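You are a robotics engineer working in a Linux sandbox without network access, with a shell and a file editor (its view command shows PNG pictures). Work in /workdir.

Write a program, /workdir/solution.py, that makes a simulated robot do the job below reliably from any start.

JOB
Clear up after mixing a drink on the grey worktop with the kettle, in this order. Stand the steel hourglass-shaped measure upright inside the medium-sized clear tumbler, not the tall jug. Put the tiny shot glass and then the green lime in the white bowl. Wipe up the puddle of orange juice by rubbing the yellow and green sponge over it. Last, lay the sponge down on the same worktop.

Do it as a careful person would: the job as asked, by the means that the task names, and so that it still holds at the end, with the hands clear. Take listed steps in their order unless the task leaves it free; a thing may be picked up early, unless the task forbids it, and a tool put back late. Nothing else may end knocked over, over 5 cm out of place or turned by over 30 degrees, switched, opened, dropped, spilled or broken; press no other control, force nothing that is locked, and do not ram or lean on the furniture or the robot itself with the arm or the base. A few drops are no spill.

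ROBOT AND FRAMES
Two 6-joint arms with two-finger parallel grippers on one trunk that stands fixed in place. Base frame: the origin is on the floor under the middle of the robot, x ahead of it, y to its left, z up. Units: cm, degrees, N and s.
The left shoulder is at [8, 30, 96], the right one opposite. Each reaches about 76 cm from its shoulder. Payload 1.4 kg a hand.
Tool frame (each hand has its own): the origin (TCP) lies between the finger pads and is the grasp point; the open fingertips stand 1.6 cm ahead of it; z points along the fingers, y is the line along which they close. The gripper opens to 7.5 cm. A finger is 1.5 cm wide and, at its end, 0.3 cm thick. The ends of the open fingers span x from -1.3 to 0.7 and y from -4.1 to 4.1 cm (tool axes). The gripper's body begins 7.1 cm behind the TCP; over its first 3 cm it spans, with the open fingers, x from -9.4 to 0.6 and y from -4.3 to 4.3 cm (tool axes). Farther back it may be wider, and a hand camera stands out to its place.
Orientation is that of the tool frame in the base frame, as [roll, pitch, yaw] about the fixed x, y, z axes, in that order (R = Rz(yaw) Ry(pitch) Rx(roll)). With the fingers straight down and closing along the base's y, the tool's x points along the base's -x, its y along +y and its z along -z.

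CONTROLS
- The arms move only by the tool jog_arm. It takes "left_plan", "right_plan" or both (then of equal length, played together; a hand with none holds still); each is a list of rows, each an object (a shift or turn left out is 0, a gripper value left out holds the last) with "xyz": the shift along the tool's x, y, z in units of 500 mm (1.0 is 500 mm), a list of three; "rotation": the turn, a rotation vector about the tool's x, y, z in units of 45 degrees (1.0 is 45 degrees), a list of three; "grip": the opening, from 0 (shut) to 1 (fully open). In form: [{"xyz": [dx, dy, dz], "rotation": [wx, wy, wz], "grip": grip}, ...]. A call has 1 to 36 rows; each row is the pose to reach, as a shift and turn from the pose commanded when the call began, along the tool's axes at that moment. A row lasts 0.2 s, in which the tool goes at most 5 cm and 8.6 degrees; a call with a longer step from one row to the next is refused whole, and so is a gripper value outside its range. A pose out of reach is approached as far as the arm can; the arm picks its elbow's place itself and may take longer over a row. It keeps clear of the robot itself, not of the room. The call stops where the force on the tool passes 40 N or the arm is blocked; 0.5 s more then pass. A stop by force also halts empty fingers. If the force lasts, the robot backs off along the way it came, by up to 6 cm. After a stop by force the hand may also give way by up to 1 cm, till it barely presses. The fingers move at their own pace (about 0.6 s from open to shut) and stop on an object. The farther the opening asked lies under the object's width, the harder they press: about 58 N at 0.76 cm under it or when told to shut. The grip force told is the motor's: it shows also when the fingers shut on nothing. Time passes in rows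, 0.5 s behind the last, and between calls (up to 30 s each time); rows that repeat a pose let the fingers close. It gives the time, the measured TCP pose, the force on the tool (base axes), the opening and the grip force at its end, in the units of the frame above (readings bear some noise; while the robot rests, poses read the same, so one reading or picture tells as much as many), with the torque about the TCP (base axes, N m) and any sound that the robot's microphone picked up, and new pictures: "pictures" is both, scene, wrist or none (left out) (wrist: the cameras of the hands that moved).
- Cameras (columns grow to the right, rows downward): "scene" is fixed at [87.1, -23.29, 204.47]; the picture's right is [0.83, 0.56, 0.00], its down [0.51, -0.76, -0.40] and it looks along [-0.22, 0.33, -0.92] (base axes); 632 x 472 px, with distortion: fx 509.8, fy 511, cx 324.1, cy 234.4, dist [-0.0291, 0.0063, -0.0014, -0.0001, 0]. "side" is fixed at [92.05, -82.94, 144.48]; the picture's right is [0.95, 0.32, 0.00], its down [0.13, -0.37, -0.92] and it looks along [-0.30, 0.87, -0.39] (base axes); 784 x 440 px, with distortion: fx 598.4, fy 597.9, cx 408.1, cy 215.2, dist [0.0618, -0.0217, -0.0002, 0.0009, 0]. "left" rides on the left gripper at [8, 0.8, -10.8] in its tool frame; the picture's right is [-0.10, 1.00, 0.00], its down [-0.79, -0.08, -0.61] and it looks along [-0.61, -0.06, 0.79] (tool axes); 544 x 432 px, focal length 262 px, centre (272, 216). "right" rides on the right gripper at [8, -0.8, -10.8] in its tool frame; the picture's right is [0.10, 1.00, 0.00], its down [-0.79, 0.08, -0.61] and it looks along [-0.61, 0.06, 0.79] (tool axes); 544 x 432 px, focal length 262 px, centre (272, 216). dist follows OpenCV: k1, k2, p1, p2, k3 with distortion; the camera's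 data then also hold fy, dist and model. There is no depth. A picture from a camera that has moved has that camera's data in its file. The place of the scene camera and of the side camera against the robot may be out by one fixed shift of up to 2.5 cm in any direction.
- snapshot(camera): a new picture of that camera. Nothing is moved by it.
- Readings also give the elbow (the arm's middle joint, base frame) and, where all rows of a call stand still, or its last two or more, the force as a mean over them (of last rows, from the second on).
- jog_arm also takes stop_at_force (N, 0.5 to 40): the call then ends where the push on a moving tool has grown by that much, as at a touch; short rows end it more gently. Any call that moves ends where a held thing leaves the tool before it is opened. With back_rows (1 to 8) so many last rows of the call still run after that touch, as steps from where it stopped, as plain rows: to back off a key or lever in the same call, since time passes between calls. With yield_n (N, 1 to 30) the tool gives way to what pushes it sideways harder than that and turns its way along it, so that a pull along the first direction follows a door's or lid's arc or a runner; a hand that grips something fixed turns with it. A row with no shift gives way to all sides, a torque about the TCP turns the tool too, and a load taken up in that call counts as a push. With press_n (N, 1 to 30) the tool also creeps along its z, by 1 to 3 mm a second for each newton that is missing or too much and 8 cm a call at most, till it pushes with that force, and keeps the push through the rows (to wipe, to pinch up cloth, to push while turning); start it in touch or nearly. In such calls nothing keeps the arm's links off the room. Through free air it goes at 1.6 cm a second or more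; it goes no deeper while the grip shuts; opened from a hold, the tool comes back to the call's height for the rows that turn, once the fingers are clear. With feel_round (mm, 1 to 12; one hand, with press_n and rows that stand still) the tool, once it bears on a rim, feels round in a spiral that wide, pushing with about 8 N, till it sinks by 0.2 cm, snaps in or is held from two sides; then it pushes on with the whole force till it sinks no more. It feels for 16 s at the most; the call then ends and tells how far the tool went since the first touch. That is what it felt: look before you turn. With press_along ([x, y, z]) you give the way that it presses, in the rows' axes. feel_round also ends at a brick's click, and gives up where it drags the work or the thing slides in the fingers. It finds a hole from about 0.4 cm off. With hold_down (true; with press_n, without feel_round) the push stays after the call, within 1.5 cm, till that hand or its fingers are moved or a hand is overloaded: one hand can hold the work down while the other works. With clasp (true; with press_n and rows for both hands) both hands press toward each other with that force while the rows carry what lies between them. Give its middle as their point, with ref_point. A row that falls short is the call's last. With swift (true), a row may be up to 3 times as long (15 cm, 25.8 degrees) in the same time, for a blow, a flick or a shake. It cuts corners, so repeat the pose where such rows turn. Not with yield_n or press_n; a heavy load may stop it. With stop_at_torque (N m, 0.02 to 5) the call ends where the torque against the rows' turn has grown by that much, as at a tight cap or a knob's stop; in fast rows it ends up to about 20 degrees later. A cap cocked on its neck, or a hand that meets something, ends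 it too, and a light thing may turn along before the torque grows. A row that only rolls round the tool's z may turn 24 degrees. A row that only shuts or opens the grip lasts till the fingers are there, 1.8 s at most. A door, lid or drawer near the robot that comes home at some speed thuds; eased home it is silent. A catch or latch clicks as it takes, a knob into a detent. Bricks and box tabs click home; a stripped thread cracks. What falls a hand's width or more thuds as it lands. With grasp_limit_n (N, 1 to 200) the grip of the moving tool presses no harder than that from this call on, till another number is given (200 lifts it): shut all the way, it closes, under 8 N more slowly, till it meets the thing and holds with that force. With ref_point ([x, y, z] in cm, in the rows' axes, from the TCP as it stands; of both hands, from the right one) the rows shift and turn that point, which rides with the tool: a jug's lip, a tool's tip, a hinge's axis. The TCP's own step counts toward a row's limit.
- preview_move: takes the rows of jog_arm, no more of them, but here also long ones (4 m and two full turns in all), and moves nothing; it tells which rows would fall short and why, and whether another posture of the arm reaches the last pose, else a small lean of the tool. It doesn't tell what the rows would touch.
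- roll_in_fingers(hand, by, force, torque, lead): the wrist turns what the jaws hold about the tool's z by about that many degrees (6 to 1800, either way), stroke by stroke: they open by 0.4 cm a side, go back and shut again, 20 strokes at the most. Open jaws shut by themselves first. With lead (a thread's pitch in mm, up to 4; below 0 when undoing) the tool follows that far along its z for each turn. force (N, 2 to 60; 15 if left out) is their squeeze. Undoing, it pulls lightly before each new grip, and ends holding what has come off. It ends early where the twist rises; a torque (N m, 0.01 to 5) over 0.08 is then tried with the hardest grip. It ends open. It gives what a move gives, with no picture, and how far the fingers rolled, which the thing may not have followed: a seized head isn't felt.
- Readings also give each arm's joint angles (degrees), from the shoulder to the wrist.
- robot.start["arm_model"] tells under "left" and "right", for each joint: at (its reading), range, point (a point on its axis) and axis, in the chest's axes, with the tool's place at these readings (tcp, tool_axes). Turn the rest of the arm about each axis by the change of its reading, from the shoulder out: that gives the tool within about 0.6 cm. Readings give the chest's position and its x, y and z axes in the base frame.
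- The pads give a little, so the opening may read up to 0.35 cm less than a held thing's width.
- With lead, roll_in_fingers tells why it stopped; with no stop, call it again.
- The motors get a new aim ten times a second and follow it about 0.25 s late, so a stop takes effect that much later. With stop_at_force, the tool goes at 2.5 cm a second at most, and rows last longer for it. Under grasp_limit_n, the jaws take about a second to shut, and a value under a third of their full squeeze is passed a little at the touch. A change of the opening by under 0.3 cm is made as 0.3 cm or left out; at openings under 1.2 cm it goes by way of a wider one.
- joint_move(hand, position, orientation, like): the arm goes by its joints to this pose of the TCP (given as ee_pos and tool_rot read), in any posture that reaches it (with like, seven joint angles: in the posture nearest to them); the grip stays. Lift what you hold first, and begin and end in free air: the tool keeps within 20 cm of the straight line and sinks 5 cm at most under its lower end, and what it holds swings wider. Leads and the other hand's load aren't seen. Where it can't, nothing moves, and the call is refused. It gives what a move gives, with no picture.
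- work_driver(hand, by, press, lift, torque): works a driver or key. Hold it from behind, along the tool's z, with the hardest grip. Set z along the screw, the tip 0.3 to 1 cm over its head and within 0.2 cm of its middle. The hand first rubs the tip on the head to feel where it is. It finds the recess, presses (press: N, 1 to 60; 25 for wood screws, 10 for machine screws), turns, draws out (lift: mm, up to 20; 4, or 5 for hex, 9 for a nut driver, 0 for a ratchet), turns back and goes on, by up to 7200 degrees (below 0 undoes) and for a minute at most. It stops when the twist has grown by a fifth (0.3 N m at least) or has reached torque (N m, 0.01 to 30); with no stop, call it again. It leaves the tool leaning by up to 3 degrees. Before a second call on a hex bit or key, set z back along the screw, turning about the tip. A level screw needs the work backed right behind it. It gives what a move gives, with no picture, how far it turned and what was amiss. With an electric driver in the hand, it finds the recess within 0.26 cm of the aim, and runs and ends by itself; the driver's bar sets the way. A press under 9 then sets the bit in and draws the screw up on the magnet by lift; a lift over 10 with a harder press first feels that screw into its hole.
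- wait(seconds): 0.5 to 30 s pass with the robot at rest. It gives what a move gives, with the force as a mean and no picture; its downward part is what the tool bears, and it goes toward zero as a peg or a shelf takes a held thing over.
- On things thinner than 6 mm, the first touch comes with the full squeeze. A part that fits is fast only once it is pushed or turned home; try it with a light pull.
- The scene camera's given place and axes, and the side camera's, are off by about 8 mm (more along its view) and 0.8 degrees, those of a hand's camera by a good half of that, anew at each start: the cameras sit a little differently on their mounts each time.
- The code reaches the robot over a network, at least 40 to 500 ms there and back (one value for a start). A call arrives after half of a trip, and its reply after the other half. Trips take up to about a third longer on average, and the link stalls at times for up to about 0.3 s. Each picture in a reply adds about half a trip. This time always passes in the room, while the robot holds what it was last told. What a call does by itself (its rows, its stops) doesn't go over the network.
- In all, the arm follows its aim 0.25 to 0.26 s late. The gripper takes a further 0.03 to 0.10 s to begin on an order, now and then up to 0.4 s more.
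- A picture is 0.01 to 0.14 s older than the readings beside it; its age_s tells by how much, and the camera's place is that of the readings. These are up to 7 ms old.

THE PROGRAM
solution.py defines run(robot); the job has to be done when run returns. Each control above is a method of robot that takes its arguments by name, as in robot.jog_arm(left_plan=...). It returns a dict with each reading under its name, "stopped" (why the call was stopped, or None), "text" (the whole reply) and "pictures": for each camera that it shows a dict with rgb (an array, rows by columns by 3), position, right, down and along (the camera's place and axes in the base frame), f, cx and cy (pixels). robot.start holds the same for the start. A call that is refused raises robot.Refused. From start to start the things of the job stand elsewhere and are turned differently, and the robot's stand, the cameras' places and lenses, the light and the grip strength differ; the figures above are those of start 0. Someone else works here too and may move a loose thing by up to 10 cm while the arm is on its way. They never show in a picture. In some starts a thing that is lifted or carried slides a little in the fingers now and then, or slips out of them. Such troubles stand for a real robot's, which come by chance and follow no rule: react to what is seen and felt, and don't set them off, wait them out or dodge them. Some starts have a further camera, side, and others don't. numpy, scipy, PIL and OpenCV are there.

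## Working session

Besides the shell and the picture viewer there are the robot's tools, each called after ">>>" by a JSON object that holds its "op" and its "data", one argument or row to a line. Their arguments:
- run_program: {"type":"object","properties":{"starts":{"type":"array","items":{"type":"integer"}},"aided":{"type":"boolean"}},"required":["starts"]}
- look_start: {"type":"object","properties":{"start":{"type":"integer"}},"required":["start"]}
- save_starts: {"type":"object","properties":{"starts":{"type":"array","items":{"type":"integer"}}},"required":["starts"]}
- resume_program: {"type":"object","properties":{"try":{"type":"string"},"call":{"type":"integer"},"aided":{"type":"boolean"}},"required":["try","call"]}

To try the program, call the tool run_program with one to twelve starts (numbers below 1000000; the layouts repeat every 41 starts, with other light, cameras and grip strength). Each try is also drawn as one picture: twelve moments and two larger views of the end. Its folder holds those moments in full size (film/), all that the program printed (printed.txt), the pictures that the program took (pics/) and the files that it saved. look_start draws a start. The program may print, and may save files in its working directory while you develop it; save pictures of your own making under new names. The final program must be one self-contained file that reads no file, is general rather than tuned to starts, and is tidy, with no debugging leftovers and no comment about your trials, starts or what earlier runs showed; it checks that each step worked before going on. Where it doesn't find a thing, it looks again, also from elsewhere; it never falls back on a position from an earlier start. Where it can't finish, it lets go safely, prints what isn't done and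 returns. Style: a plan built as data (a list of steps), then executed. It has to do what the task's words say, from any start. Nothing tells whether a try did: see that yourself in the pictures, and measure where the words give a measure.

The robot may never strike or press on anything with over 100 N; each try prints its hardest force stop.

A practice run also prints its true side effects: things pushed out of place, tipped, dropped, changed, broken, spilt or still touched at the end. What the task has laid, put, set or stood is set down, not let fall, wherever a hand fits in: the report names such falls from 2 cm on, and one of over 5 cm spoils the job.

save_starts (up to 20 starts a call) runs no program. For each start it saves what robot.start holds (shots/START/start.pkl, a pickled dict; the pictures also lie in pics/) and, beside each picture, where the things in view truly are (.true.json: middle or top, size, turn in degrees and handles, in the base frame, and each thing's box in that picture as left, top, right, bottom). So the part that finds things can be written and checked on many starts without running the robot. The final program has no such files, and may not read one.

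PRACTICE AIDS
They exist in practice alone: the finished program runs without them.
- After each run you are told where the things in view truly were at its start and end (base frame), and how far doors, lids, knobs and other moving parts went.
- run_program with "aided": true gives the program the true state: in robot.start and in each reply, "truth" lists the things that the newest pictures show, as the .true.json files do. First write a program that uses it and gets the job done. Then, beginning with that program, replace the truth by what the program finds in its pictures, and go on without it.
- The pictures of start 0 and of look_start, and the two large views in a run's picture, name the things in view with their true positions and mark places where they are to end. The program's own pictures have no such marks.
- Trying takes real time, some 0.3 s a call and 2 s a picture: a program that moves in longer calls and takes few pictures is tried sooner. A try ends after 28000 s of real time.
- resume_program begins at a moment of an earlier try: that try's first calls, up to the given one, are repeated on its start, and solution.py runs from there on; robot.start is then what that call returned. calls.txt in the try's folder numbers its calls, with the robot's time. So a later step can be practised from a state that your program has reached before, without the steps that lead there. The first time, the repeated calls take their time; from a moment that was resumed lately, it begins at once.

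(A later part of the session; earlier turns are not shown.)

View /workdir/v/m.png

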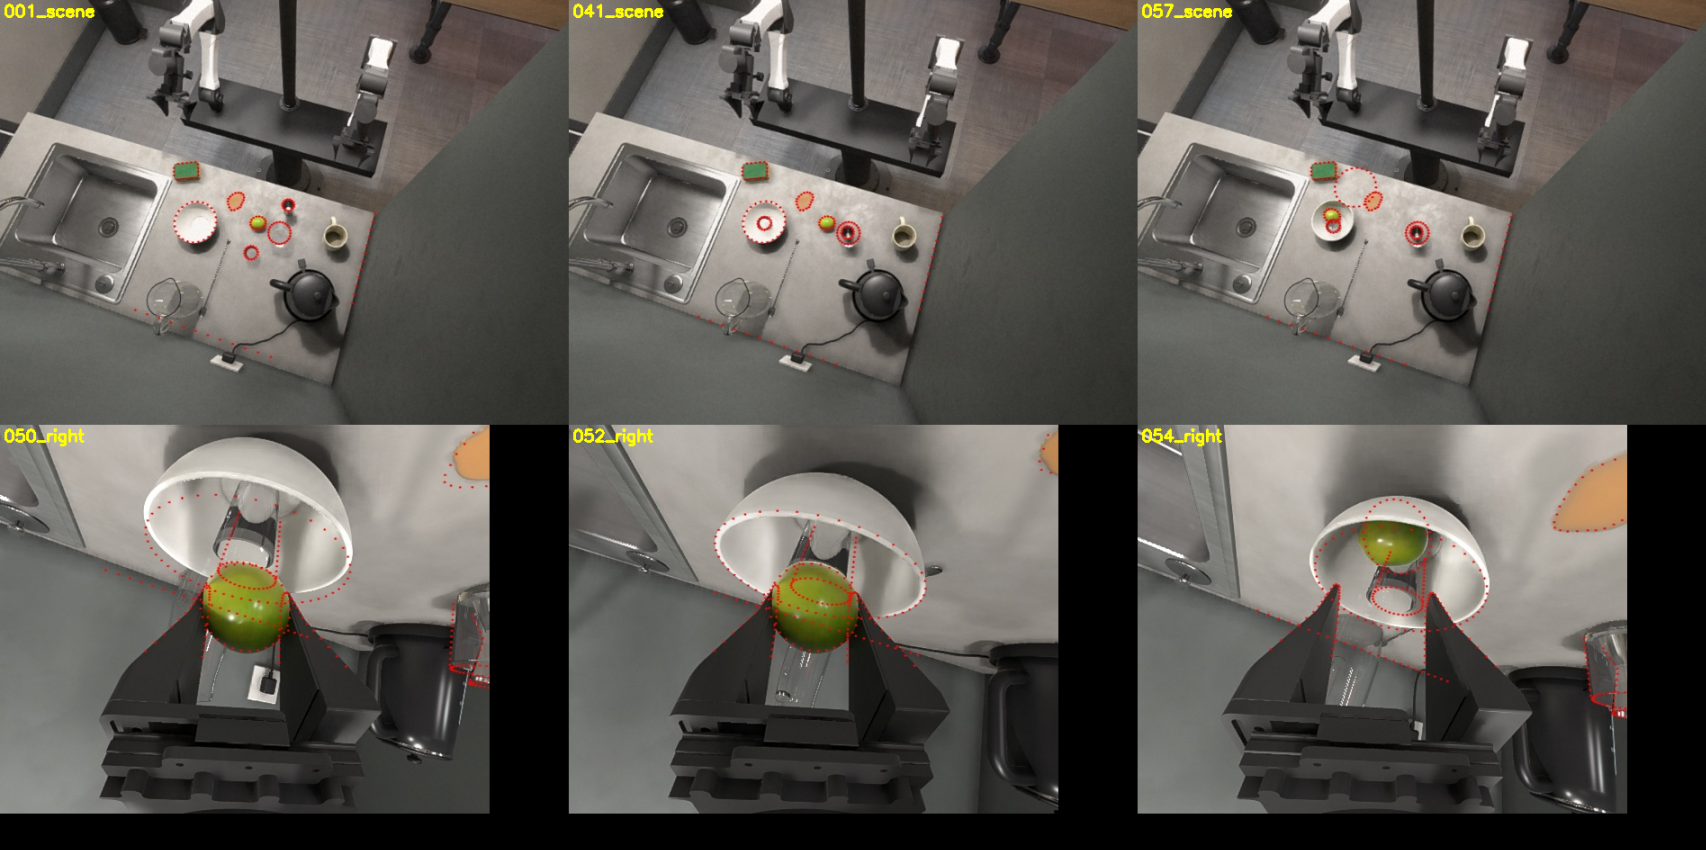

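```bash
cd /workdir && ls -la . src dev && wc -l src/*.py && cat build.sh && cat src/a_base.py src/b_pictures.py
```

```text
.:
total 120
drwxr-xr-x  9 agent agent  4096 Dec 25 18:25 .
drwxr-xr-x 22 root  root   4096 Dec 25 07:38 ..
-rwxr-xr-x  1 agent agent   189 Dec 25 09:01 build.sh
drwxr-xr-x  2 agent agent  4096 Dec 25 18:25 dev
drwxr-xr-x  2 agent agent  4096 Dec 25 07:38 pics
drwxr-xr-x 19 agent agent  4096 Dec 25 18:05 runs
drwxr-xr-x 41 agent agent  4096 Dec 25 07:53 shots
-rw-r--r--  1 agent agent 81514 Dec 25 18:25 solution.py
drwxr-xr-x  2 agent agent  4096 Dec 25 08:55 src
drwxr-xr-x  3 agent agent  4096 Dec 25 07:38 start0
drwxr-xr-x  2 agent agent  4096 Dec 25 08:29 v

dev:
total 17848
drwxr-xr-x 2 agent agent     4096 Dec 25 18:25 .
drwxr-xr-x 9 agent agent     4096 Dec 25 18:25 ..
-rw-r--r-- 1 agent agent      813 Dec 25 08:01 an1.py
-rw-r--r-- 1 agent agent 18122998 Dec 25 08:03 an2.pkl
-rw-r--r-- 1 agent agent     2736 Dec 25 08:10 an2.py
-rw-r--r-- 1 agent agent      806 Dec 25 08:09 an3.py
-rw-r--r-- 1 agent agent     1306 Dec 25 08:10 an4.py
-rw-r--r-- 1 agent agent      894 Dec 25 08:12 an5.py
-rw-r--r-- 1 agent agent     1048 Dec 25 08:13 an6.py
-rw-r--r-- 1 agent agent     3393 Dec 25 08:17 an7.py
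-rw-r--r-- 1 agent agent     1198 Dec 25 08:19 an8.py
-rw-r--r-- 1 agent agent     1329 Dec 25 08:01 cam.py
-rw-r--r-- 1 agent agent     1247 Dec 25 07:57 exp1.py
-rw-r--r-- 1 agent agent     1758 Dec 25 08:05 exp2.py
-rw-r--r-- 1 agent agent     2901 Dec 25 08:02 fit0.py
-rw-r--r-- 1 agent agent     2450 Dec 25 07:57 kin.py
-rw-r--r-- 1 agent agent      578 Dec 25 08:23 lib.py
-rw-r--r-- 1 agent agent      768 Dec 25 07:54 mont.py
-rw-r--r-- 1 agent agent     1894 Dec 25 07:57 mot0.py
-rw-r--r-- 1 agent agent     1271 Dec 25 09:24 replay.py
-rw-r--r-- 1 agent agent      620 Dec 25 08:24 t2.py
-rw-r--r-- 1 agent agent      845 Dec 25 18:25 t_cal.py
-rw-r--r-- 1 agent agent     1684 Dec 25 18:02 t_cal2.py
-rw-r--r-- 1 agent agent     1509 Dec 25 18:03 t_cal3.py
-rw-r--r-- 1 agent agent     1512 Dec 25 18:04 t_cal4.py
-rw-r--r-- 1 agent agent     1296 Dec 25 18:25 t_cal5.py
-rw-r--r-- 1 agent agent     1143 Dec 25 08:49 t_fric.py
-rw-r--r-- 1 agent agent     1110 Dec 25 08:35 t_meas.py
-rw-r--r-- 1 agent agent     1132 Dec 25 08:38 t_meas2.py
-rw-r--r-- 1 agent agent      619 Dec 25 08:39 t_meas3.py
-rw-r--r-- 1 agent agent      941 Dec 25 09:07 t_park.py
-rw-r--r-- 1 agent agent     2189 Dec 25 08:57 t_plan.py
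-rw-r--r-- 1 agent agent     1053 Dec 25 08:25 t_scene.py
-rw-r--r-- 1 agent agent     1858 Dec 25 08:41 t_wrist.py
-rw-r--r-- 1 agent agent      404 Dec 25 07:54 truth.py
-rw-r--r-- 1 agent agent     2075 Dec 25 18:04 x_cal.py
-rw-r--r-- 1 agent agent     4201 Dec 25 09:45 z_debug.py

src:
total 100
drwxr-xr-x 2 agent agent  4096 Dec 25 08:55 .
drwxr-xr-x 9 agent agent  4096 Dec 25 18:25 ..
-rw-r--r-- 1 agent agent  7840 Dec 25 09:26 a_base.py
-rw-r--r-- 1 agent agent 12668 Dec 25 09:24 b_pictures.py
-rw-r--r-- 1 agent agent  7630 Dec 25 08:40 c_overhead.py
-rw-r--r-- 1 agent agent 14605 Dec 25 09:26 d_world.py
-rw-r--r-- 1 agent agent  4631 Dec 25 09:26 e_eyes.py
-rw-r--r-- 1 agent agent 11704 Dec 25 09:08 f_planner.py
-rw-r--r-- 1 agent agent  4516 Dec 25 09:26 g_arm.py
-rw-r--r-- 1 agent agent 13719 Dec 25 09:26 h_job.py
  169 src/a_base.py
  263 src/b_pictures.py
  137 src/c_overhead.py
  269 src/d_world.py
   98 src/e_eyes.py
  220 src/f_planner.py
  102 src/g_arm.py
  298 src/h_job.py
 1556 total
#!/bin/bash
cd /workdir; cat src/[a-y]_*.py > solution.py; [ "$1" = final ] || cat dev/z_debug.py >> solution.py; python3 -m py_compile solution.py && rm -rf __pycache__; wc -l solution.py
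"""Clear up after mixing a drink.

The overhead camera finds the things. One filter fuses their outlines in the overhead and hand
pictures, and so learns the places of the things, the errors of the camera mounts and the errors of
the joint readings together. Every grasp and every set-down is chosen among many hand attitudes by
reach and clearance, aimed with a close look, and checked afterwards. Units: cm, degrees, N.
"""
import copy
from dataclasses import dataclass
from functools import lru_cache

import cv2
import numpy as np
from scipy.spatial.transform import Rotation

# ------------------------------------------------------------------------------------------ shapes

TOP = 91.0                                   # height of the worktop
WORKTOP = (59.6, 74.9)                       # its depth, and its width from the wall to the sink
PROFILES = {                                 # round things: (height, radius) from foot to rim
    "measure": [(0, 1.85), (3.7, 0.8), (8.8, 2.1)],
    "tumbler": [(0, 3.55), (8.8, 3.95)],
    "shot glass": [(0, 1.75), (6.0, 2.35)],
    "bowl": [(0, 3.4), (0.7, 3.5), (2, 5.3), (3, 6.15), (4, 6.8), (5, 7.15), (6.8, 7.45)],
    "mug": [(0, 3.9), (9.5, 3.95)],
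    "kettle": [(0, 8.95), (2.3, 8.95), (2.4, 7.9), (21.3, 5.9)],
}
HOLLOWS = {                                  # inner walls, from the floor to the rim
    "tumbler": [(1.5, 3.35), (8.8, 3.7)],
    "bowl": [(1.1, 3.1), (2, 4.6), (3, 5.6), (4, 6.35), (5, 6.8), (6.8, 7.1)],
}
SWITCH = -60.0                               # where the kettle's switch is, from its handle
BOXES = {                                    # other parts: (yaw, middle, half sizes)
    "kettle": [(0, (9.6, 0, 12.5), (3.6, 1.3, 7.5)), (SWITCH, (10.2, 0, 3.6), (2.2, 1.4, 1.2))],
    "mug": [(0, (5.6, 0, 5.2), (2.1, 0.8, 3.3))],
    "sponge": [(0, (0, 0, 1.6), (4.5, 3.0, 1.6))],
}
LIME = np.array([2.85, 2.37, 2.37])          # half axes
SPONGE = np.array([4.6, 3.1, 1.6])           # half sizes
SPONGE_PAD = 0.65                            # thickness of its green side
GAP = 7.5                                    # the gripper's full opening
FINGER_EDGE = np.array([                     # a finger's outline in the hand camera; y from its pad
    [0.95, 1.84, -4.79], [0.69, 0.70, -1.30], [0.59, 0.27, 1.55], [0.51, 0, 1.50],
    [-0.55, 0.03, 1.51], [-1.62, 0.01, 0.27], [-2.96, 0.09, -1.24]])
HANDS = ("left", "right")
UP = np.array([0.0, 0.0, 1.0])


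class Trouble(Exception):
    """Something is not as the step expected; the step may be tried anew."""


def unit(v):
    v = np.asarray(v, float)
    return v / (np.linalg.norm(v, axis=-1, keepdims=True) + 1e-12)


def turn(vector):
    """Rotation matrix of a rotation vector."""
    return Rotation.from_rotvec(vector, degrees=True).as_matrix()


def turn_of(matrix):
    """Rotation vector of a rotation matrix."""
    return Rotation.from_matrix(matrix).as_rotvec(degrees=True)


def apply(matrices, vectors):
    return np.einsum("...ij,...j->...i", matrices, vectors)


def attitude(heading, lean, roll=0.0):
    """Tool axes with the fingers leaning from straight down toward a heading."""
    angles = np.stack(np.broadcast_arrays(heading, 180.0 - np.asarray(lean), roll), -1)
    return Rotation.from_euler("ZYZ", angles, degrees=True).as_matrix()


def compass(angle):
    a = np.radians(angle)
    return np.stack([np.cos(a), np.sin(a), np.zeros_like(a)], -1)


def bearing(v):
    return np.degrees(np.arctan2(v[..., 1], v[..., 0]))


def round_angles(count):
    return np.linspace(0, 360, count, endpoint=False)


def grid(*axes):
    return np.stack(np.meshgrid(*axes, indexing="ij"), -1).reshape(-1, len(axes))


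def tool_pose(reply, hand):
    axes = Rotation.from_euler("xyz", reply[hand + "_tool_rot"], degrees=True).as_matrix()
    return np.array(reply[hand + "_ee_pos"], float), axes


# -------------------------------------------------------------------------------------- kinematics

class Kinematics:
    """One arm: a turret, three parallel hinges, a sideways wrist hinge and a roll."""

    def __init__(self, start, hand):
        model, used = start["arm_model"][hand], [0, 1, 3, 4, 5, 6]
        chest = np.array(start["chest position"])
        self.points = points = np.array(model["point"])[used] + chest
        self.axes = axes = unit(np.array(model["axis"])[used])
        self.at = np.array(model["at"])[used]
        self.range = np.array(model["range"])[used]
        self.tcp = np.array(model["tcp"]) + chest
        self.tool = Rotation.from_matrix(np.array(model["tool_axes"]).T).as_matrix()
        self.side = -np.sign(axes[0, 2])
        self.foot = points[0] * [1, 1, 0] + points[1, 2] * UP
        self.offset = np.linalg.norm(points[1] - self.foot)
        wrist = points[5] + axes[5] * ((points[4] - points[5]) @ axes[5])
        links = np.diff([points[1], points[2], points[3], wrist], axis=0)
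        self.upper, self.fore, self.palm = np.linalg.norm(links, axis=1)
        self.wrist = self.tool.T @ (wrist - self.tcp)
        self.bend = self.at[2] - np.degrees(np.arccos(unit(links[0]) @ unit(links[1])))

    def forward(self, joints):
        """The tool's place and axes. Takes arrays of postures too."""
        place, axes = self.tcp, self.tool
        for k in reversed(range(6)):
            rotation = turn(self.axes[k] * (joints[..., k, None] - self.at[k]))
            place, axes = self.points[k] + apply(rotation, place - self.points[k]), rotation @ axes
        return place, axes

    def inverse(self, place, axes):
        """Joint angles, and the reach (cm) that is left over. Takes arrays of poses too."""
        wrist = place + axes @ self.wrist - self.foot
        swing = bearing(wrist)
        out, across, fingers = compass(swing), compass(swing + 90), axes[..., :, 2]
        pitch = np.arctan2((fingers * out).sum(-1), fingers[..., 2]) % (2 * np.pi)
        r = (wrist * out).sum(-1) - self.offset - self.palm * np.sin(pitch)
        h = wrist[..., 2] - self.palm * np.cos(pitch)
        span = np.hypot(r, h)
        cosine = (span ** 2 - self.upper ** 2 - self.fore ** 2) / (2 * self.upper * self.fore)
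        elbow = np.arccos(np.clip(cosine, -1, 1))
        shoulder = np.arctan2(r, h) - np.arctan2(self.fore * np.sin(elbow),
                                                 self.upper + self.fore * np.cos(elbow))
        elbow = elbow + np.radians(self.bend)
        sideways = np.pi / 2 + self.side * np.arcsin(np.clip((fingers * across).sum(-1), -1, 1))
        level = out * np.cos(pitch)[..., None] - UP * np.sin(pitch)[..., None]
        roll = -self.side * np.arctan2((np.cross(level, axes[..., :, 0]) * fingers).sum(-1),
                                       (level * axes[..., :, 0]).sum(-1))
        joints = np.stack([np.radians(-self.side * swing), shoulder, elbow,
                           pitch - shoulder - elbow, sideways, roll], -1)
        return np.degrees(joints), self.upper + self.fore - span

    def spare(self, place, axes, errors):
        """Room left to the limits of reach and of the joints (4 degrees count as 1 cm)."""
        joints, reach = self.inverse(place, axes)
        low, high = self.range[:, 0] + np.maximum(errors, 0), self.range[:, 1] + np.minimum(errors, 0)
        return np.minimum(reach, np.minimum(joints - low, high - joints).min(-1) / 4)

    def skeleton(self, joints):
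        """Shoulder, elbow, end of the forearm and wrist."""
        out = compass(-self.side * joints[..., 0])
        pitches = np.radians(np.cumsum(joints[..., 1:4], -1) - [0, self.bend, 0])
        points = [self.foot + self.offset * out]
        for k, length in enumerate((self.upper, self.fore, self.palm)):
            pitch = pitches[..., k, None]
            points.append(points[-1] + length * (out * np.sin(pitch) + UP * np.cos(pitch)))
        return np.stack(points, -2)


# ---------------------------------------------------------------------------------------- pictures

class Lens:
    """A camera's place, axes and optics."""

    def __init__(self, picture):
        self.place = np.array(picture["position"], float)
        axes = np.array([picture["right"], picture["down"], picture["along"]], float).T
        self.axes = Rotation.from_matrix(axes).as_matrix()
        self.focal = np.array([picture["f"], picture.get("fy", picture["f"])])
        self.centre = np.array([picture["cx"], picture["cy"]]) - 0.5
        self.dist = np.array(picture.get("dist", np.zeros(5)), float)

    def at(self, place, axes):
        lens = copy.copy(self)
        lens.place, lens.axes = place, axes
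        return lens

    def depth(self, points):
        return (points - self.place) @ self.axes[:, 2]

    def project(self, points):
        local = (points - self.place) @ self.axes
        flat = np.clip(local[..., :2] / np.maximum(local[..., 2:], 0.1), -3, 3)
        if self.dist.any():
            k1, k2, p1, p2, k3 = self.dist
            x, y = flat[..., 0], flat[..., 1]
            r2 = x * x + y * y
            gain = 1 + r2 * (k1 + r2 * (k2 + r2 * k3))
            flat = np.stack([x * gain + 2 * p1 * x * y + p2 * (r2 + 2 * x * x),
                             y * gain + p1 * (r2 + 2 * y * y) + 2 * p2 * x * y], -1)
        return flat * self.focal + self.centre


def sample(image, pixels):
    """Interpolated image values at an array of pixels."""
    flat = np.asarray(pixels, np.float32).reshape(-1, 2)
    rows = np.pad(flat, ((0, -len(flat) % 512), (0, 0))).reshape(-1, 512, 2)
    values = cv2.remap(image, rows, None, cv2.INTER_LINEAR, borderMode=cv2.BORDER_REPLICATE)
    return values.reshape((-1,) + image.shape[2:])[:len(flat)].reshape(pixels.shape[:-1] + image.shape[2:])


def blur(image, sigma):
    return cv2.GaussianBlur(image, (0, 0), sigma)


def disc(radius):
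    return cv2.getStructuringElement(cv2.MORPH_ELLIPSE, (2 * radius + 1, 2 * radius + 1))


class View:
    """One picture with the readings beside it, and its brightness and colour maps."""

    def __init__(self, reply, camera):
        picture = reply["pictures"][camera]
        self.camera, self.reply, self.lens = camera, reply, Lens(picture)
        self.log = np.log(np.asarray(picture["rgb"], np.float32) + 6)
        self.size = np.array(self.log.shape[1::-1])
        self.maps, self.slopes = {}, {}

    def balance(self, pixels):
        """Express brightness and colours against the grey found at these pixels."""
        pixels = pixels[self.shows(pixels)]
        red, green, blue = np.moveaxis(self.log, -1, 0)
        raw = np.stack([self.log.mean(-1), red - green, blue - green], -1)
        grey = np.median(sample(raw, pixels) if len(pixels) > 30 else raw[::8, ::8].reshape(-1, 3), 0)
        light, red, blue = np.moveaxis(raw - grey, -1, 0)
        lit = np.clip(light + 2.0, 0, 0.6) / 0.6
        self.maps = {
            "light": np.ascontiguousarray(light),
            "lime": lit * np.clip(-blue / 1.1 - 3 * np.maximum(red, 0) - 2 * np.maximum(0.5 * blue - red, 0), 0, 1),
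            "green": lit * np.clip((0.16 * blue - red) / 0.5, 0, 1),
            "orange": lit * np.clip((red + 0.3 * blue) / 0.14, 0, 1) * np.clip(-blue / 0.1, 0, 1),
            "cream": lit * np.clip(-blue / 0.14, 0, 1) * np.clip((blue + 0.55) / 0.2, 0, 1),
        }
        self.slopes = {}

    def shows(self, pixels, margin=3):
        return ((pixels > margin) & (pixels < self.size - 1 - margin)).all(-1)

    def slope(self, name):
        """Gradient of a map; for 'glass', the structure tensor of the brightness."""
        if name not in self.slopes:
            image = blur(self.maps["light"], 0.6) if name == "glass" else blur(self.maps[name], 0.9)
            gx, gy = cv2.Sobel(image, -1, 1, 0) / 8, cv2.Sobel(image, -1, 0, 1) / 8
            self.slopes[name] = (blur(np.dstack([gx * gx - gy * gy, 2 * gx * gy, gx * gx + gy * gy]), 1.0)
                                 if name == "glass" else np.dstack([gx, gy]))
        return self.slopes[name]

    def edge(self, kind, pixels, normals):
        """Strength (1 is a fair edge) of an edge of this kind, across these outward normals."""
        nx, ny = normals[..., 0], normals[..., 1]
        if kind == "glass":
            tensor = sample(self.slope("glass"), pixels)
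            across = tensor[..., 0] * (nx * nx - ny * ny) + tensor[..., 1] * 2 * nx * ny
            return (np.sqrt(np.maximum(tensor[..., 2] + across, 0) / 2)
                    - np.sqrt(np.maximum(tensor[..., 2] - across, 0) / 2)) / 0.012
        name, scale = {"bright": ("light", -0.03), "dark": ("light", 0.04)}.get(kind, (kind, -0.08))
        slope = sample(self.slope(name), pixels)
        return (slope[..., 0] * nx + slope[..., 1] * ny) / scale


# ------------------------------------------------------------------------------------------ things

@dataclass
class Thing:
    """A thing with its foot's middle at `foot`, and its own axes."""
    name: str
    foot: np.ndarray
    axes: np.ndarray
    border: np.ndarray = None                # a puddle's shape

    def world(self, points):
        return self.foot + np.asarray(points, float) @ self.axes.T

    def own(self, points):
        return (points - self.foot) @ self.axes

    @property
    def yaw(self):
        return bearing(self.axes[:, 0])

    @property
    def height(self):
        if self.name in PROFILES:
            return PROFILES[self.name][-1][0]
        return {"lime": 2 * LIME[2], "sponge": 2 * SPONGE[2]}.get(self.name, 0.0)

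    def hulls(self):
        """Convex point sets that make up the thing's body."""
        spokes = compass(round_angles(16))
        if self.name == "lime":
            return [self.world(np.vstack([(spokes * np.cos(a) + UP * np.sin(a)) * LIME + UP * LIME[2]
                                          for a in np.radians([-75, -35, 0, 35, 75])]))]
        rings = [self.world(spokes * r + UP * z) for z, r in PROFILES.get(self.name, [])]
        corners = grid(np.linspace(-1, 1, 4), [-1, 0, 1], [-1, 1])
        return ([np.vstack(pair) for pair in zip(rings, rings[1:])] +
                [self.world((middle + corners * half) @ turn(UP * yaw).T)
                 for yaw, middle, half in BOXES.get(self.name, [])])

    def distance(self, points):
        """How far points are from the thing (negative inside it)."""
        own = self.own(points)
        if self.name == "worktop":
            x, y, z = np.moveaxis(own, -1, 0)
            return np.minimum(np.maximum(-x, z), np.minimum(np.maximum(-x - 4, -y), WORKTOP[0] - x))
        if self.name == "lime":
            return (np.linalg.norm((own - UP * LIME[2]) / LIME, axis=-1) - 1) * LIME[2]
        result = np.full(own.shape[:-1], np.inf)
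        if self.name in PROFILES:
            table = section(self.name)
            rows = np.clip((own[..., 2] + 10) * 20 + 0.5, 0, len(table) - 1).astype(int)
            result = table[rows, np.minimum(np.hypot(own[..., 0], own[..., 1]) * 20 + 0.5, 399).astype(int)]
        for yaw, middle, half in BOXES.get(self.name, []):
            excess = abs(own @ turn(UP * yaw) - middle) - half
            result = np.minimum(result, np.linalg.norm(np.maximum(excess, 0), axis=-1) + np.minimum(excess.max(-1), 0))
        return result

    def outline(self, eye):
        """Edges seen from `eye`, as (kind, points, tangents, outward directions)."""
        eye = self.own(eye)
        if self.name == "worktop":
            along = np.linspace(0, 1, 24)[:, None]
            depth, width = WORKTOP
            edges = [("bright", [depth, -22, 0] - along * [0, width - 22, 0], [0, 1, 0], [1, 0, 0])]
            if eye[2] > 60:
                edges.append(("bright", along * [0.6 * depth, 0, 0], [1, 0, 0], [0, 1, 0]))
        elif self.name == "puddle":
            tangents = unit(np.roll(self.border, -1, 0) - np.roll(self.border, 1, 0))
            edges = [("orange", self.border, tangents, np.cross(tangents, UP))]
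        elif self.name == "sponge":
            edges = [("green", *sponge_border(eye))]
        elif self.name == "lime":
            edges = [("lime", *lime_border(eye))]
        else:
            edges = round_edges(self.name, eye)
        return [(kind, self.world(points), np.broadcast_to(tangents, points.shape) @ self.axes.T,
                 np.broadcast_to(out, points.shape) @ self.axes.T)
                for kind, points, tangents, out in edges if len(points)]


@lru_cache(None)
def section(name):
    """Distances to a round thing, by height (from 10 cm below it) and radius, in steps of 0.5 mm."""
    inner = HOLLOWS.get(name, PROFILES[name][-1:])
    polygon = np.array([(0, 0)] + PROFILES[name] + inner[::-1] + [(inner[0][0], 0)])
    body = cv2.fillPoly(np.zeros((900, 400), np.uint8), [np.int32(np.round((polygon[:, ::-1] + [0, 10]) * 20))], 1)
    outside, inside = (cv2.distanceTransform(mask, cv2.DIST_L2, cv2.DIST_MASK_PRECISE) for mask in (1 - body, body))
    return (outside - inside) / 20


def sponge_border(eye):
    """The border of the green pad: its lower edge on the sides that face the eye."""
    points, out = [], []
    for normal, count in (([1, 0, 0], 7), ([-1, 0, 0], 7), ([0, 1, 0], 10), ([0, -1, 0], 10)):
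        along, middle = np.cross(UP, normal) * (SPONGE - 0.8), normal * SPONGE
        height = 2 * SPONGE[2] - (SPONGE_PAD if (eye - middle) @ normal > 0 else 0.1)
        points.append(middle + UP * height + np.linspace(-1, 1, count)[:, None] * along)
        out.append(np.tile(normal, (count, 1)))
    return np.vstack(points), np.cross(UP, np.vstack(out)), np.vstack(out)


def lime_border(eye):
    sight = (eye - UP * LIME[2]) / LIME
    near = 1 / np.linalg.norm(sight)
    u = unit(np.cross(sight, [1, 0.3, 0]) + np.cross(sight, UP) * 3)
    out = compass(round_angles(32)) @ np.array([u, np.cross(unit(sight), u), 0 * u])
    points = unit(sight) * near + out * np.sqrt(max(1 - near ** 2, 0))
    return points * LIME + UP * LIME[2], np.cross(unit(sight), out) * LIME, out * LIME


def round_edges(name, eye):
    profile = np.array(PROFILES[name])
    height, radius = profile[-1]
    steep = eye[2] - height > 1.5 * np.hypot(*eye[:2])
    spokes = compass(round_angles(48 if radius > 3 else 32))
    kind = {"measure": "dark", "bowl": "bright", "shot glass": "dark" if steep else "glass"}.get(name, "glass")
    radius -= 0.1 * (name == "tumbler")
    edges = [(kind, spokes * radius + UP * height, np.cross(UP, spokes), spokes)]
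    if not steep and name != "bowl":
        z = np.linspace(0.6, height - 0.4, 12)
        r = np.interp(z, *profile.T)
        flare = (np.interp(z + 0.05, *profile.T) - r) / 0.05
        cosine = (r + flare * (eye[2] - z)) / np.hypot(*eye[:2])
        z, r, flare, cosine = (v[abs(cosine) < 0.95, None] for v in (z, r, flare, cosine))
        for side in (-1, 1):
            out = compass(bearing(eye) + side * np.degrees(np.arccos(cosine[:, 0])))
            edges.append(("glass", out * r + UP * z, out * flare + UP, out))
    return edges


def finger_outline(gap):
    """The fingers' edges in the tool frame, in the form of Thing.outline."""
    edges = []
    for side in (-1, 1):
        corners = (FINGER_EDGE + [0, gap / 2, 0]) * [1, side, 1]
        points = np.vstack([a + (b - a) * (np.arange(n)[:, None] + 0.5) / n
                            for a, b, n in zip(corners, corners[1:], (6, 6, 2, 5, 4, 5))])
        tangents = np.repeat(unit(np.diff(corners, axis=0)), (6, 6, 2, 5, 4, 5), axis=0)
        edges.append(("dark", points, tangents, points - [-0.3, side * (gap / 2 + 0.15), -3.0]))
    return edges


@lru_cache(None)
def hand_balls(gap):
    """Balls that fill the hand with its camera, as rows of x, y, z (tool frame) and radius."""
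    finger = [(1.35, 0.18, (0.4, -0.4)), (0.0, 0.27, (0.35, -0.6, -1.5)), (-1.3, 0.38, (0.3, -1.2, -2.6)),
              (-3.0, 0.65, (0.2, -2.0, -4.3)), (-4.8, 0.95, (0.0, -3.0, -6.2)), (-6.5, 1.3, (-0.3, -4.0, -7.6))]
    balls = [(x, side * (gap / 2 + r), z, r) for z, r, xs in finger for x in xs for side in (-1, 1)]
    balls += [(x, y, -8.7, 3.0) for x in (-1.8, -7.0) for y in (-2.5, 2.5)]
    balls += [(-4.4, 0, -13, 4.0), (-9, 0, -17, 4.0), (1.5, 0, -12, 1.4), (5, 0, -12, 1.4), (9, 0, -12, 2.3)]
    return np.array(balls)


def hand_hulls(gap):
    """Convex point sets that make up the hand, in the tool frame."""
    hulls = [grid([-9.4, 0.9], [-5, 5], [-10, -6])]
    for side in (-1, 1):
        for part in (FINGER_EDGE[1:], np.vstack([FINGER_EDGE[[0, 1, 6]], [[1, 2.6, -7], [-8.7, 0, -6]]])):
            hulls.append((part + [0, gap / 2, 0]) * [1, side, 1])
    return hulls
```

```bash
cd /workdir && cat src/c_overhead.py
```

```text
# ------------------------------------------------------------------------- finding things from above

class Overhead:
    """A picture redrawn as a plan of the worktop, and the finders that work on such plans."""

    STEP = 0.25
    MARGIN = 3.0

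    def __init__(self, view, lens, worktop):
        self.view, self.lens, self.worktop = view, lens, worktop
        self.xs = np.arange(-self.MARGIN, WORKTOP[0], self.STEP)
        self.ys = np.arange(-WORKTOP[1] - self.MARGIN, 0, self.STEP)
        self.cells = worktop.world(grid(self.xs, self.ys, [0])).reshape(len(self.xs), len(self.ys), 3)

    def plan(self, name, height):
        return sample(self.view.maps[name], self.lens.project(self.cells + UP * height))

    def circles(self, name, height, radii, count=24):
        """For each direction in turn, plans of the values that lie at these radii from each cell."""
        fine = self.STEP / 2
        pad = int(max(radii) / fine) + 2
        xs, ys = (v[0] + fine * np.arange(-pad, 2 * len(v) + pad) for v in (self.xs, self.ys))
        pixels = self.lens.project(self.worktop.world(grid(xs[::4], ys[::4], [height])))
        pixels = pixels.reshape(len(xs[::4]), len(ys[::4]), 2).astype(np.float32)
        pixels = cv2.warpAffine(pixels, np.eye(2, 3) * 4, (len(ys), len(xs)), borderMode=cv2.BORDER_REPLICATE)
        plan = cv2.remap(self.view.maps[name], pixels, None, cv2.INTER_CUBIC, borderMode=cv2.BORDER_REPLICATE)
        for spoke in compass(round_angles(count)):
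            shifts = pad + np.round(np.outer(radii, spoke[:2]) / fine).astype(int)
            yield [plan[i:i + 2 * len(self.xs):2, j:j + 2 * len(self.ys):2] for i, j in shifts]

    def ring_scores(self, name, base=0.0):
        """How well each cell does as the middle of a round thing whose foot stands `base` high."""
        height = base + PROFILES[name][-1][0]

        def mean(values):
            total = count = 0
            for count, value in enumerate(values, 1):
                total = total + np.clip(value, -1, 1)
            return total / count

        if name == "tumbler":
            return mean((np.minimum(a, c) - b) / 0.06 for a, b, c in self.circles("light", height, (3.3, 3.85, 4.4)))
        if name == "shot glass":
            return mean((np.minimum(a, d) - np.minimum(b, c)) / 0.15
                        for a, b, c, d in self.circles("light", height, (1.2, 1.95, 2.15, 2.85)))
        if name == "measure":
            step = mean((b - a) / 0.4 for a, b in self.circles("light", height, (1.65, 2.6)))
            plan = self.plan("light", height)
            dark = cv2.erode(blur(plan, 2), disc(5))
            glint = cv2.dilate(cv2.morphologyEx(self.plan("light", height - 3), cv2.MORPH_TOPHAT, disc(6)), disc(4))
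            return 0.5 * step + 0.25 * np.clip(-dark / 0.4 - 1.5, -1, 1) + 0.25 * np.clip(glint / 0.4 - 1, -1, 1)
        if name == "bowl":
            return mean(np.minimum(b - c, a + 0.15) / 0.15 for a, b, c in self.circles("light", height, (5, 7.1, 7.9)))
        if name == "mug":
            cream = mean(2 * a - 1 for a, in self.circles("cream", height, (3.4,)))
            return (cream + mean((b - a) / 0.15 for a, b in self.circles("light", height, (2.9, 3.7)))) / 2
        ring = mean(np.clip(np.minimum(b - a - 0.2, -0.9 - a) / 0.3, 0, 1)
                    for a, b in self.circles("light", 2.3, (8.4, 9.4), 48))
        return ring + mean((-0.4 - a) / 0.3 for a, in self.circles("light", height, (4.5,))) / 2 - 0.5

    def best_ring(self, name, free, base=0.0):
        """The likeliest foot of a round thing among the `free` cells, and its score."""
        own = self.worktop.own(self.cells)
        free = free & (own[..., 0] > 0) & (own[..., 0] < WORKTOP[0] - 8) & (own[..., 1] > -WORKTOP[1] - 1) & (own[..., 1] < -2)
        scores = np.where(free, blur(self.ring_scores(name, base), 0.6), -1)
        best = np.unravel_index(scores.argmax(), scores.shape)
        return self.cells[best] + UP * base, float(scores[best])

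    def handle_yaw(self, name, foot):
        """The direction in which the mug's or the kettle's handle stands out."""
        yaws = round_angles(72)
        spots = {"mug": [(0, 6.6, z) for z in (3.5, 5, 6.5, 8)],
                 "kettle": [(0, 11.7, z) for z in (9, 13, 17)] + [(SWITCH, r, 4) for r in (10.5, 11, 11.5)]}[name]
        pixels = self.lens.project(np.stack([foot + compass(yaws + a) * r + UP * z for a, r, z in spots], 1))
        if name == "mug":
            values = sample(self.view.maps["cream"], pixels)
        else:
            values = np.clip(-sample(self.view.maps["light"], pixels), 0, 0.8)
        beside = np.maximum(np.roll(values, 3, 0), np.roll(values, -3, 0))
        return yaws[(values - 0.7 * beside).mean(1).argmax()]

    def blobs(self, colour, height, level=0.5):
        """Patches of a colour, largest first, as (area, cells, border)."""
        mask = (blur(self.plan(colour, height), 0.7) > level).astype(np.uint8)
        found = []
        for contour in cv2.findContours(mask, cv2.RETR_EXTERNAL, cv2.CHAIN_APPROX_NONE)[0]:
            filled = cv2.drawContours(np.zeros_like(mask), [contour], 0, 1, -1) > 0
            found.append((filled.sum() * self.STEP ** 2, self.cells[filled],
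                          self.cells[contour[:, 0, 1], contour[:, 0, 0]]))
        return sorted(found, key=lambda blob: -blob[0])

    def find_blob(self, name, base=0.0):
        """The foot and the long direction of the lime or the sponge, or None."""
        colour, height, low, high = {"lime": ("lime", LIME[2], 12, 32), "sponge": ("green", 2 * SPONGE[2], 30, 70)}[name]
        for area, cells, _ in self.blobs(colour, base + height):
            if low < area < high:
                long = np.linalg.eigh(np.cov(cells[:, :2].T))[1][:, 1]
                return cells.mean(0) + UP * base, bearing(long)
        return None

    def find_puddle(self):
        """The middle of the puddle and its border (anticlockwise, about the middle), or None."""
        for area, cells, border in self.blobs("orange", 0.0)[:1]:
            if area > 5:
                middle = cells.mean(0)
                border = sum(np.roll(border - middle, k, 0) for k in (-1, 0, 1)) / 3
                if np.cross(border, np.roll(border, -1, 0))[:, 2].sum() < 0:
                    border = border[::-1]
                out = np.cross(unit(np.roll(border, -2, 0) - np.roll(border, 2, 0)), UP)
                return middle, (border + out * self.STEP / 2)[::2]
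        return None


def find_worktop(view, lens):
    """The worktop's front corner at the wall and its turn, from its front, back and side edges."""
    depth, width = WORKTOP

    def strength(points, out):
        pixels = lens.project(points)
        edge = view.edge("bright", pixels, unit(lens.project(points + out) - pixels))
        return (edge / (1 + abs(edge)) * view.shows(pixels)).mean(-1)

    best = (-np.inf,)
    fronts, sides = np.arange(22, 65, 0.25), np.arange(20, 85, 0.25)
    for yaw in np.arange(-8, 8.1, 0.5):
        axes = turn(UP * yaw)
        lines = grid(fronts, np.linspace(-15, 30, 30), [TOP]).reshape(len(fronts), -1, 3) @ axes.T
        x = strength(lines, -axes[:, 0]) + strength(lines + depth * axes[:, 0], axes[:, 0])
        front = fronts[x.argmax()]
        lines = grid(sides, front + np.linspace(2, 0.6 * depth, 24), [TOP])[:, [1, 0, 2]]
        y = strength(lines.reshape(len(sides), -1, 3) @ axes.T, axes[:, 1])
        y += 0.3 * (sides - sides[0]) / np.ptp(sides)
        if x.max() + y.max() > best[0]:
            best = (x.max() + y.max(), axes @ [front, sides[y.argmax()], TOP], yaw)
    return best[1:]
```

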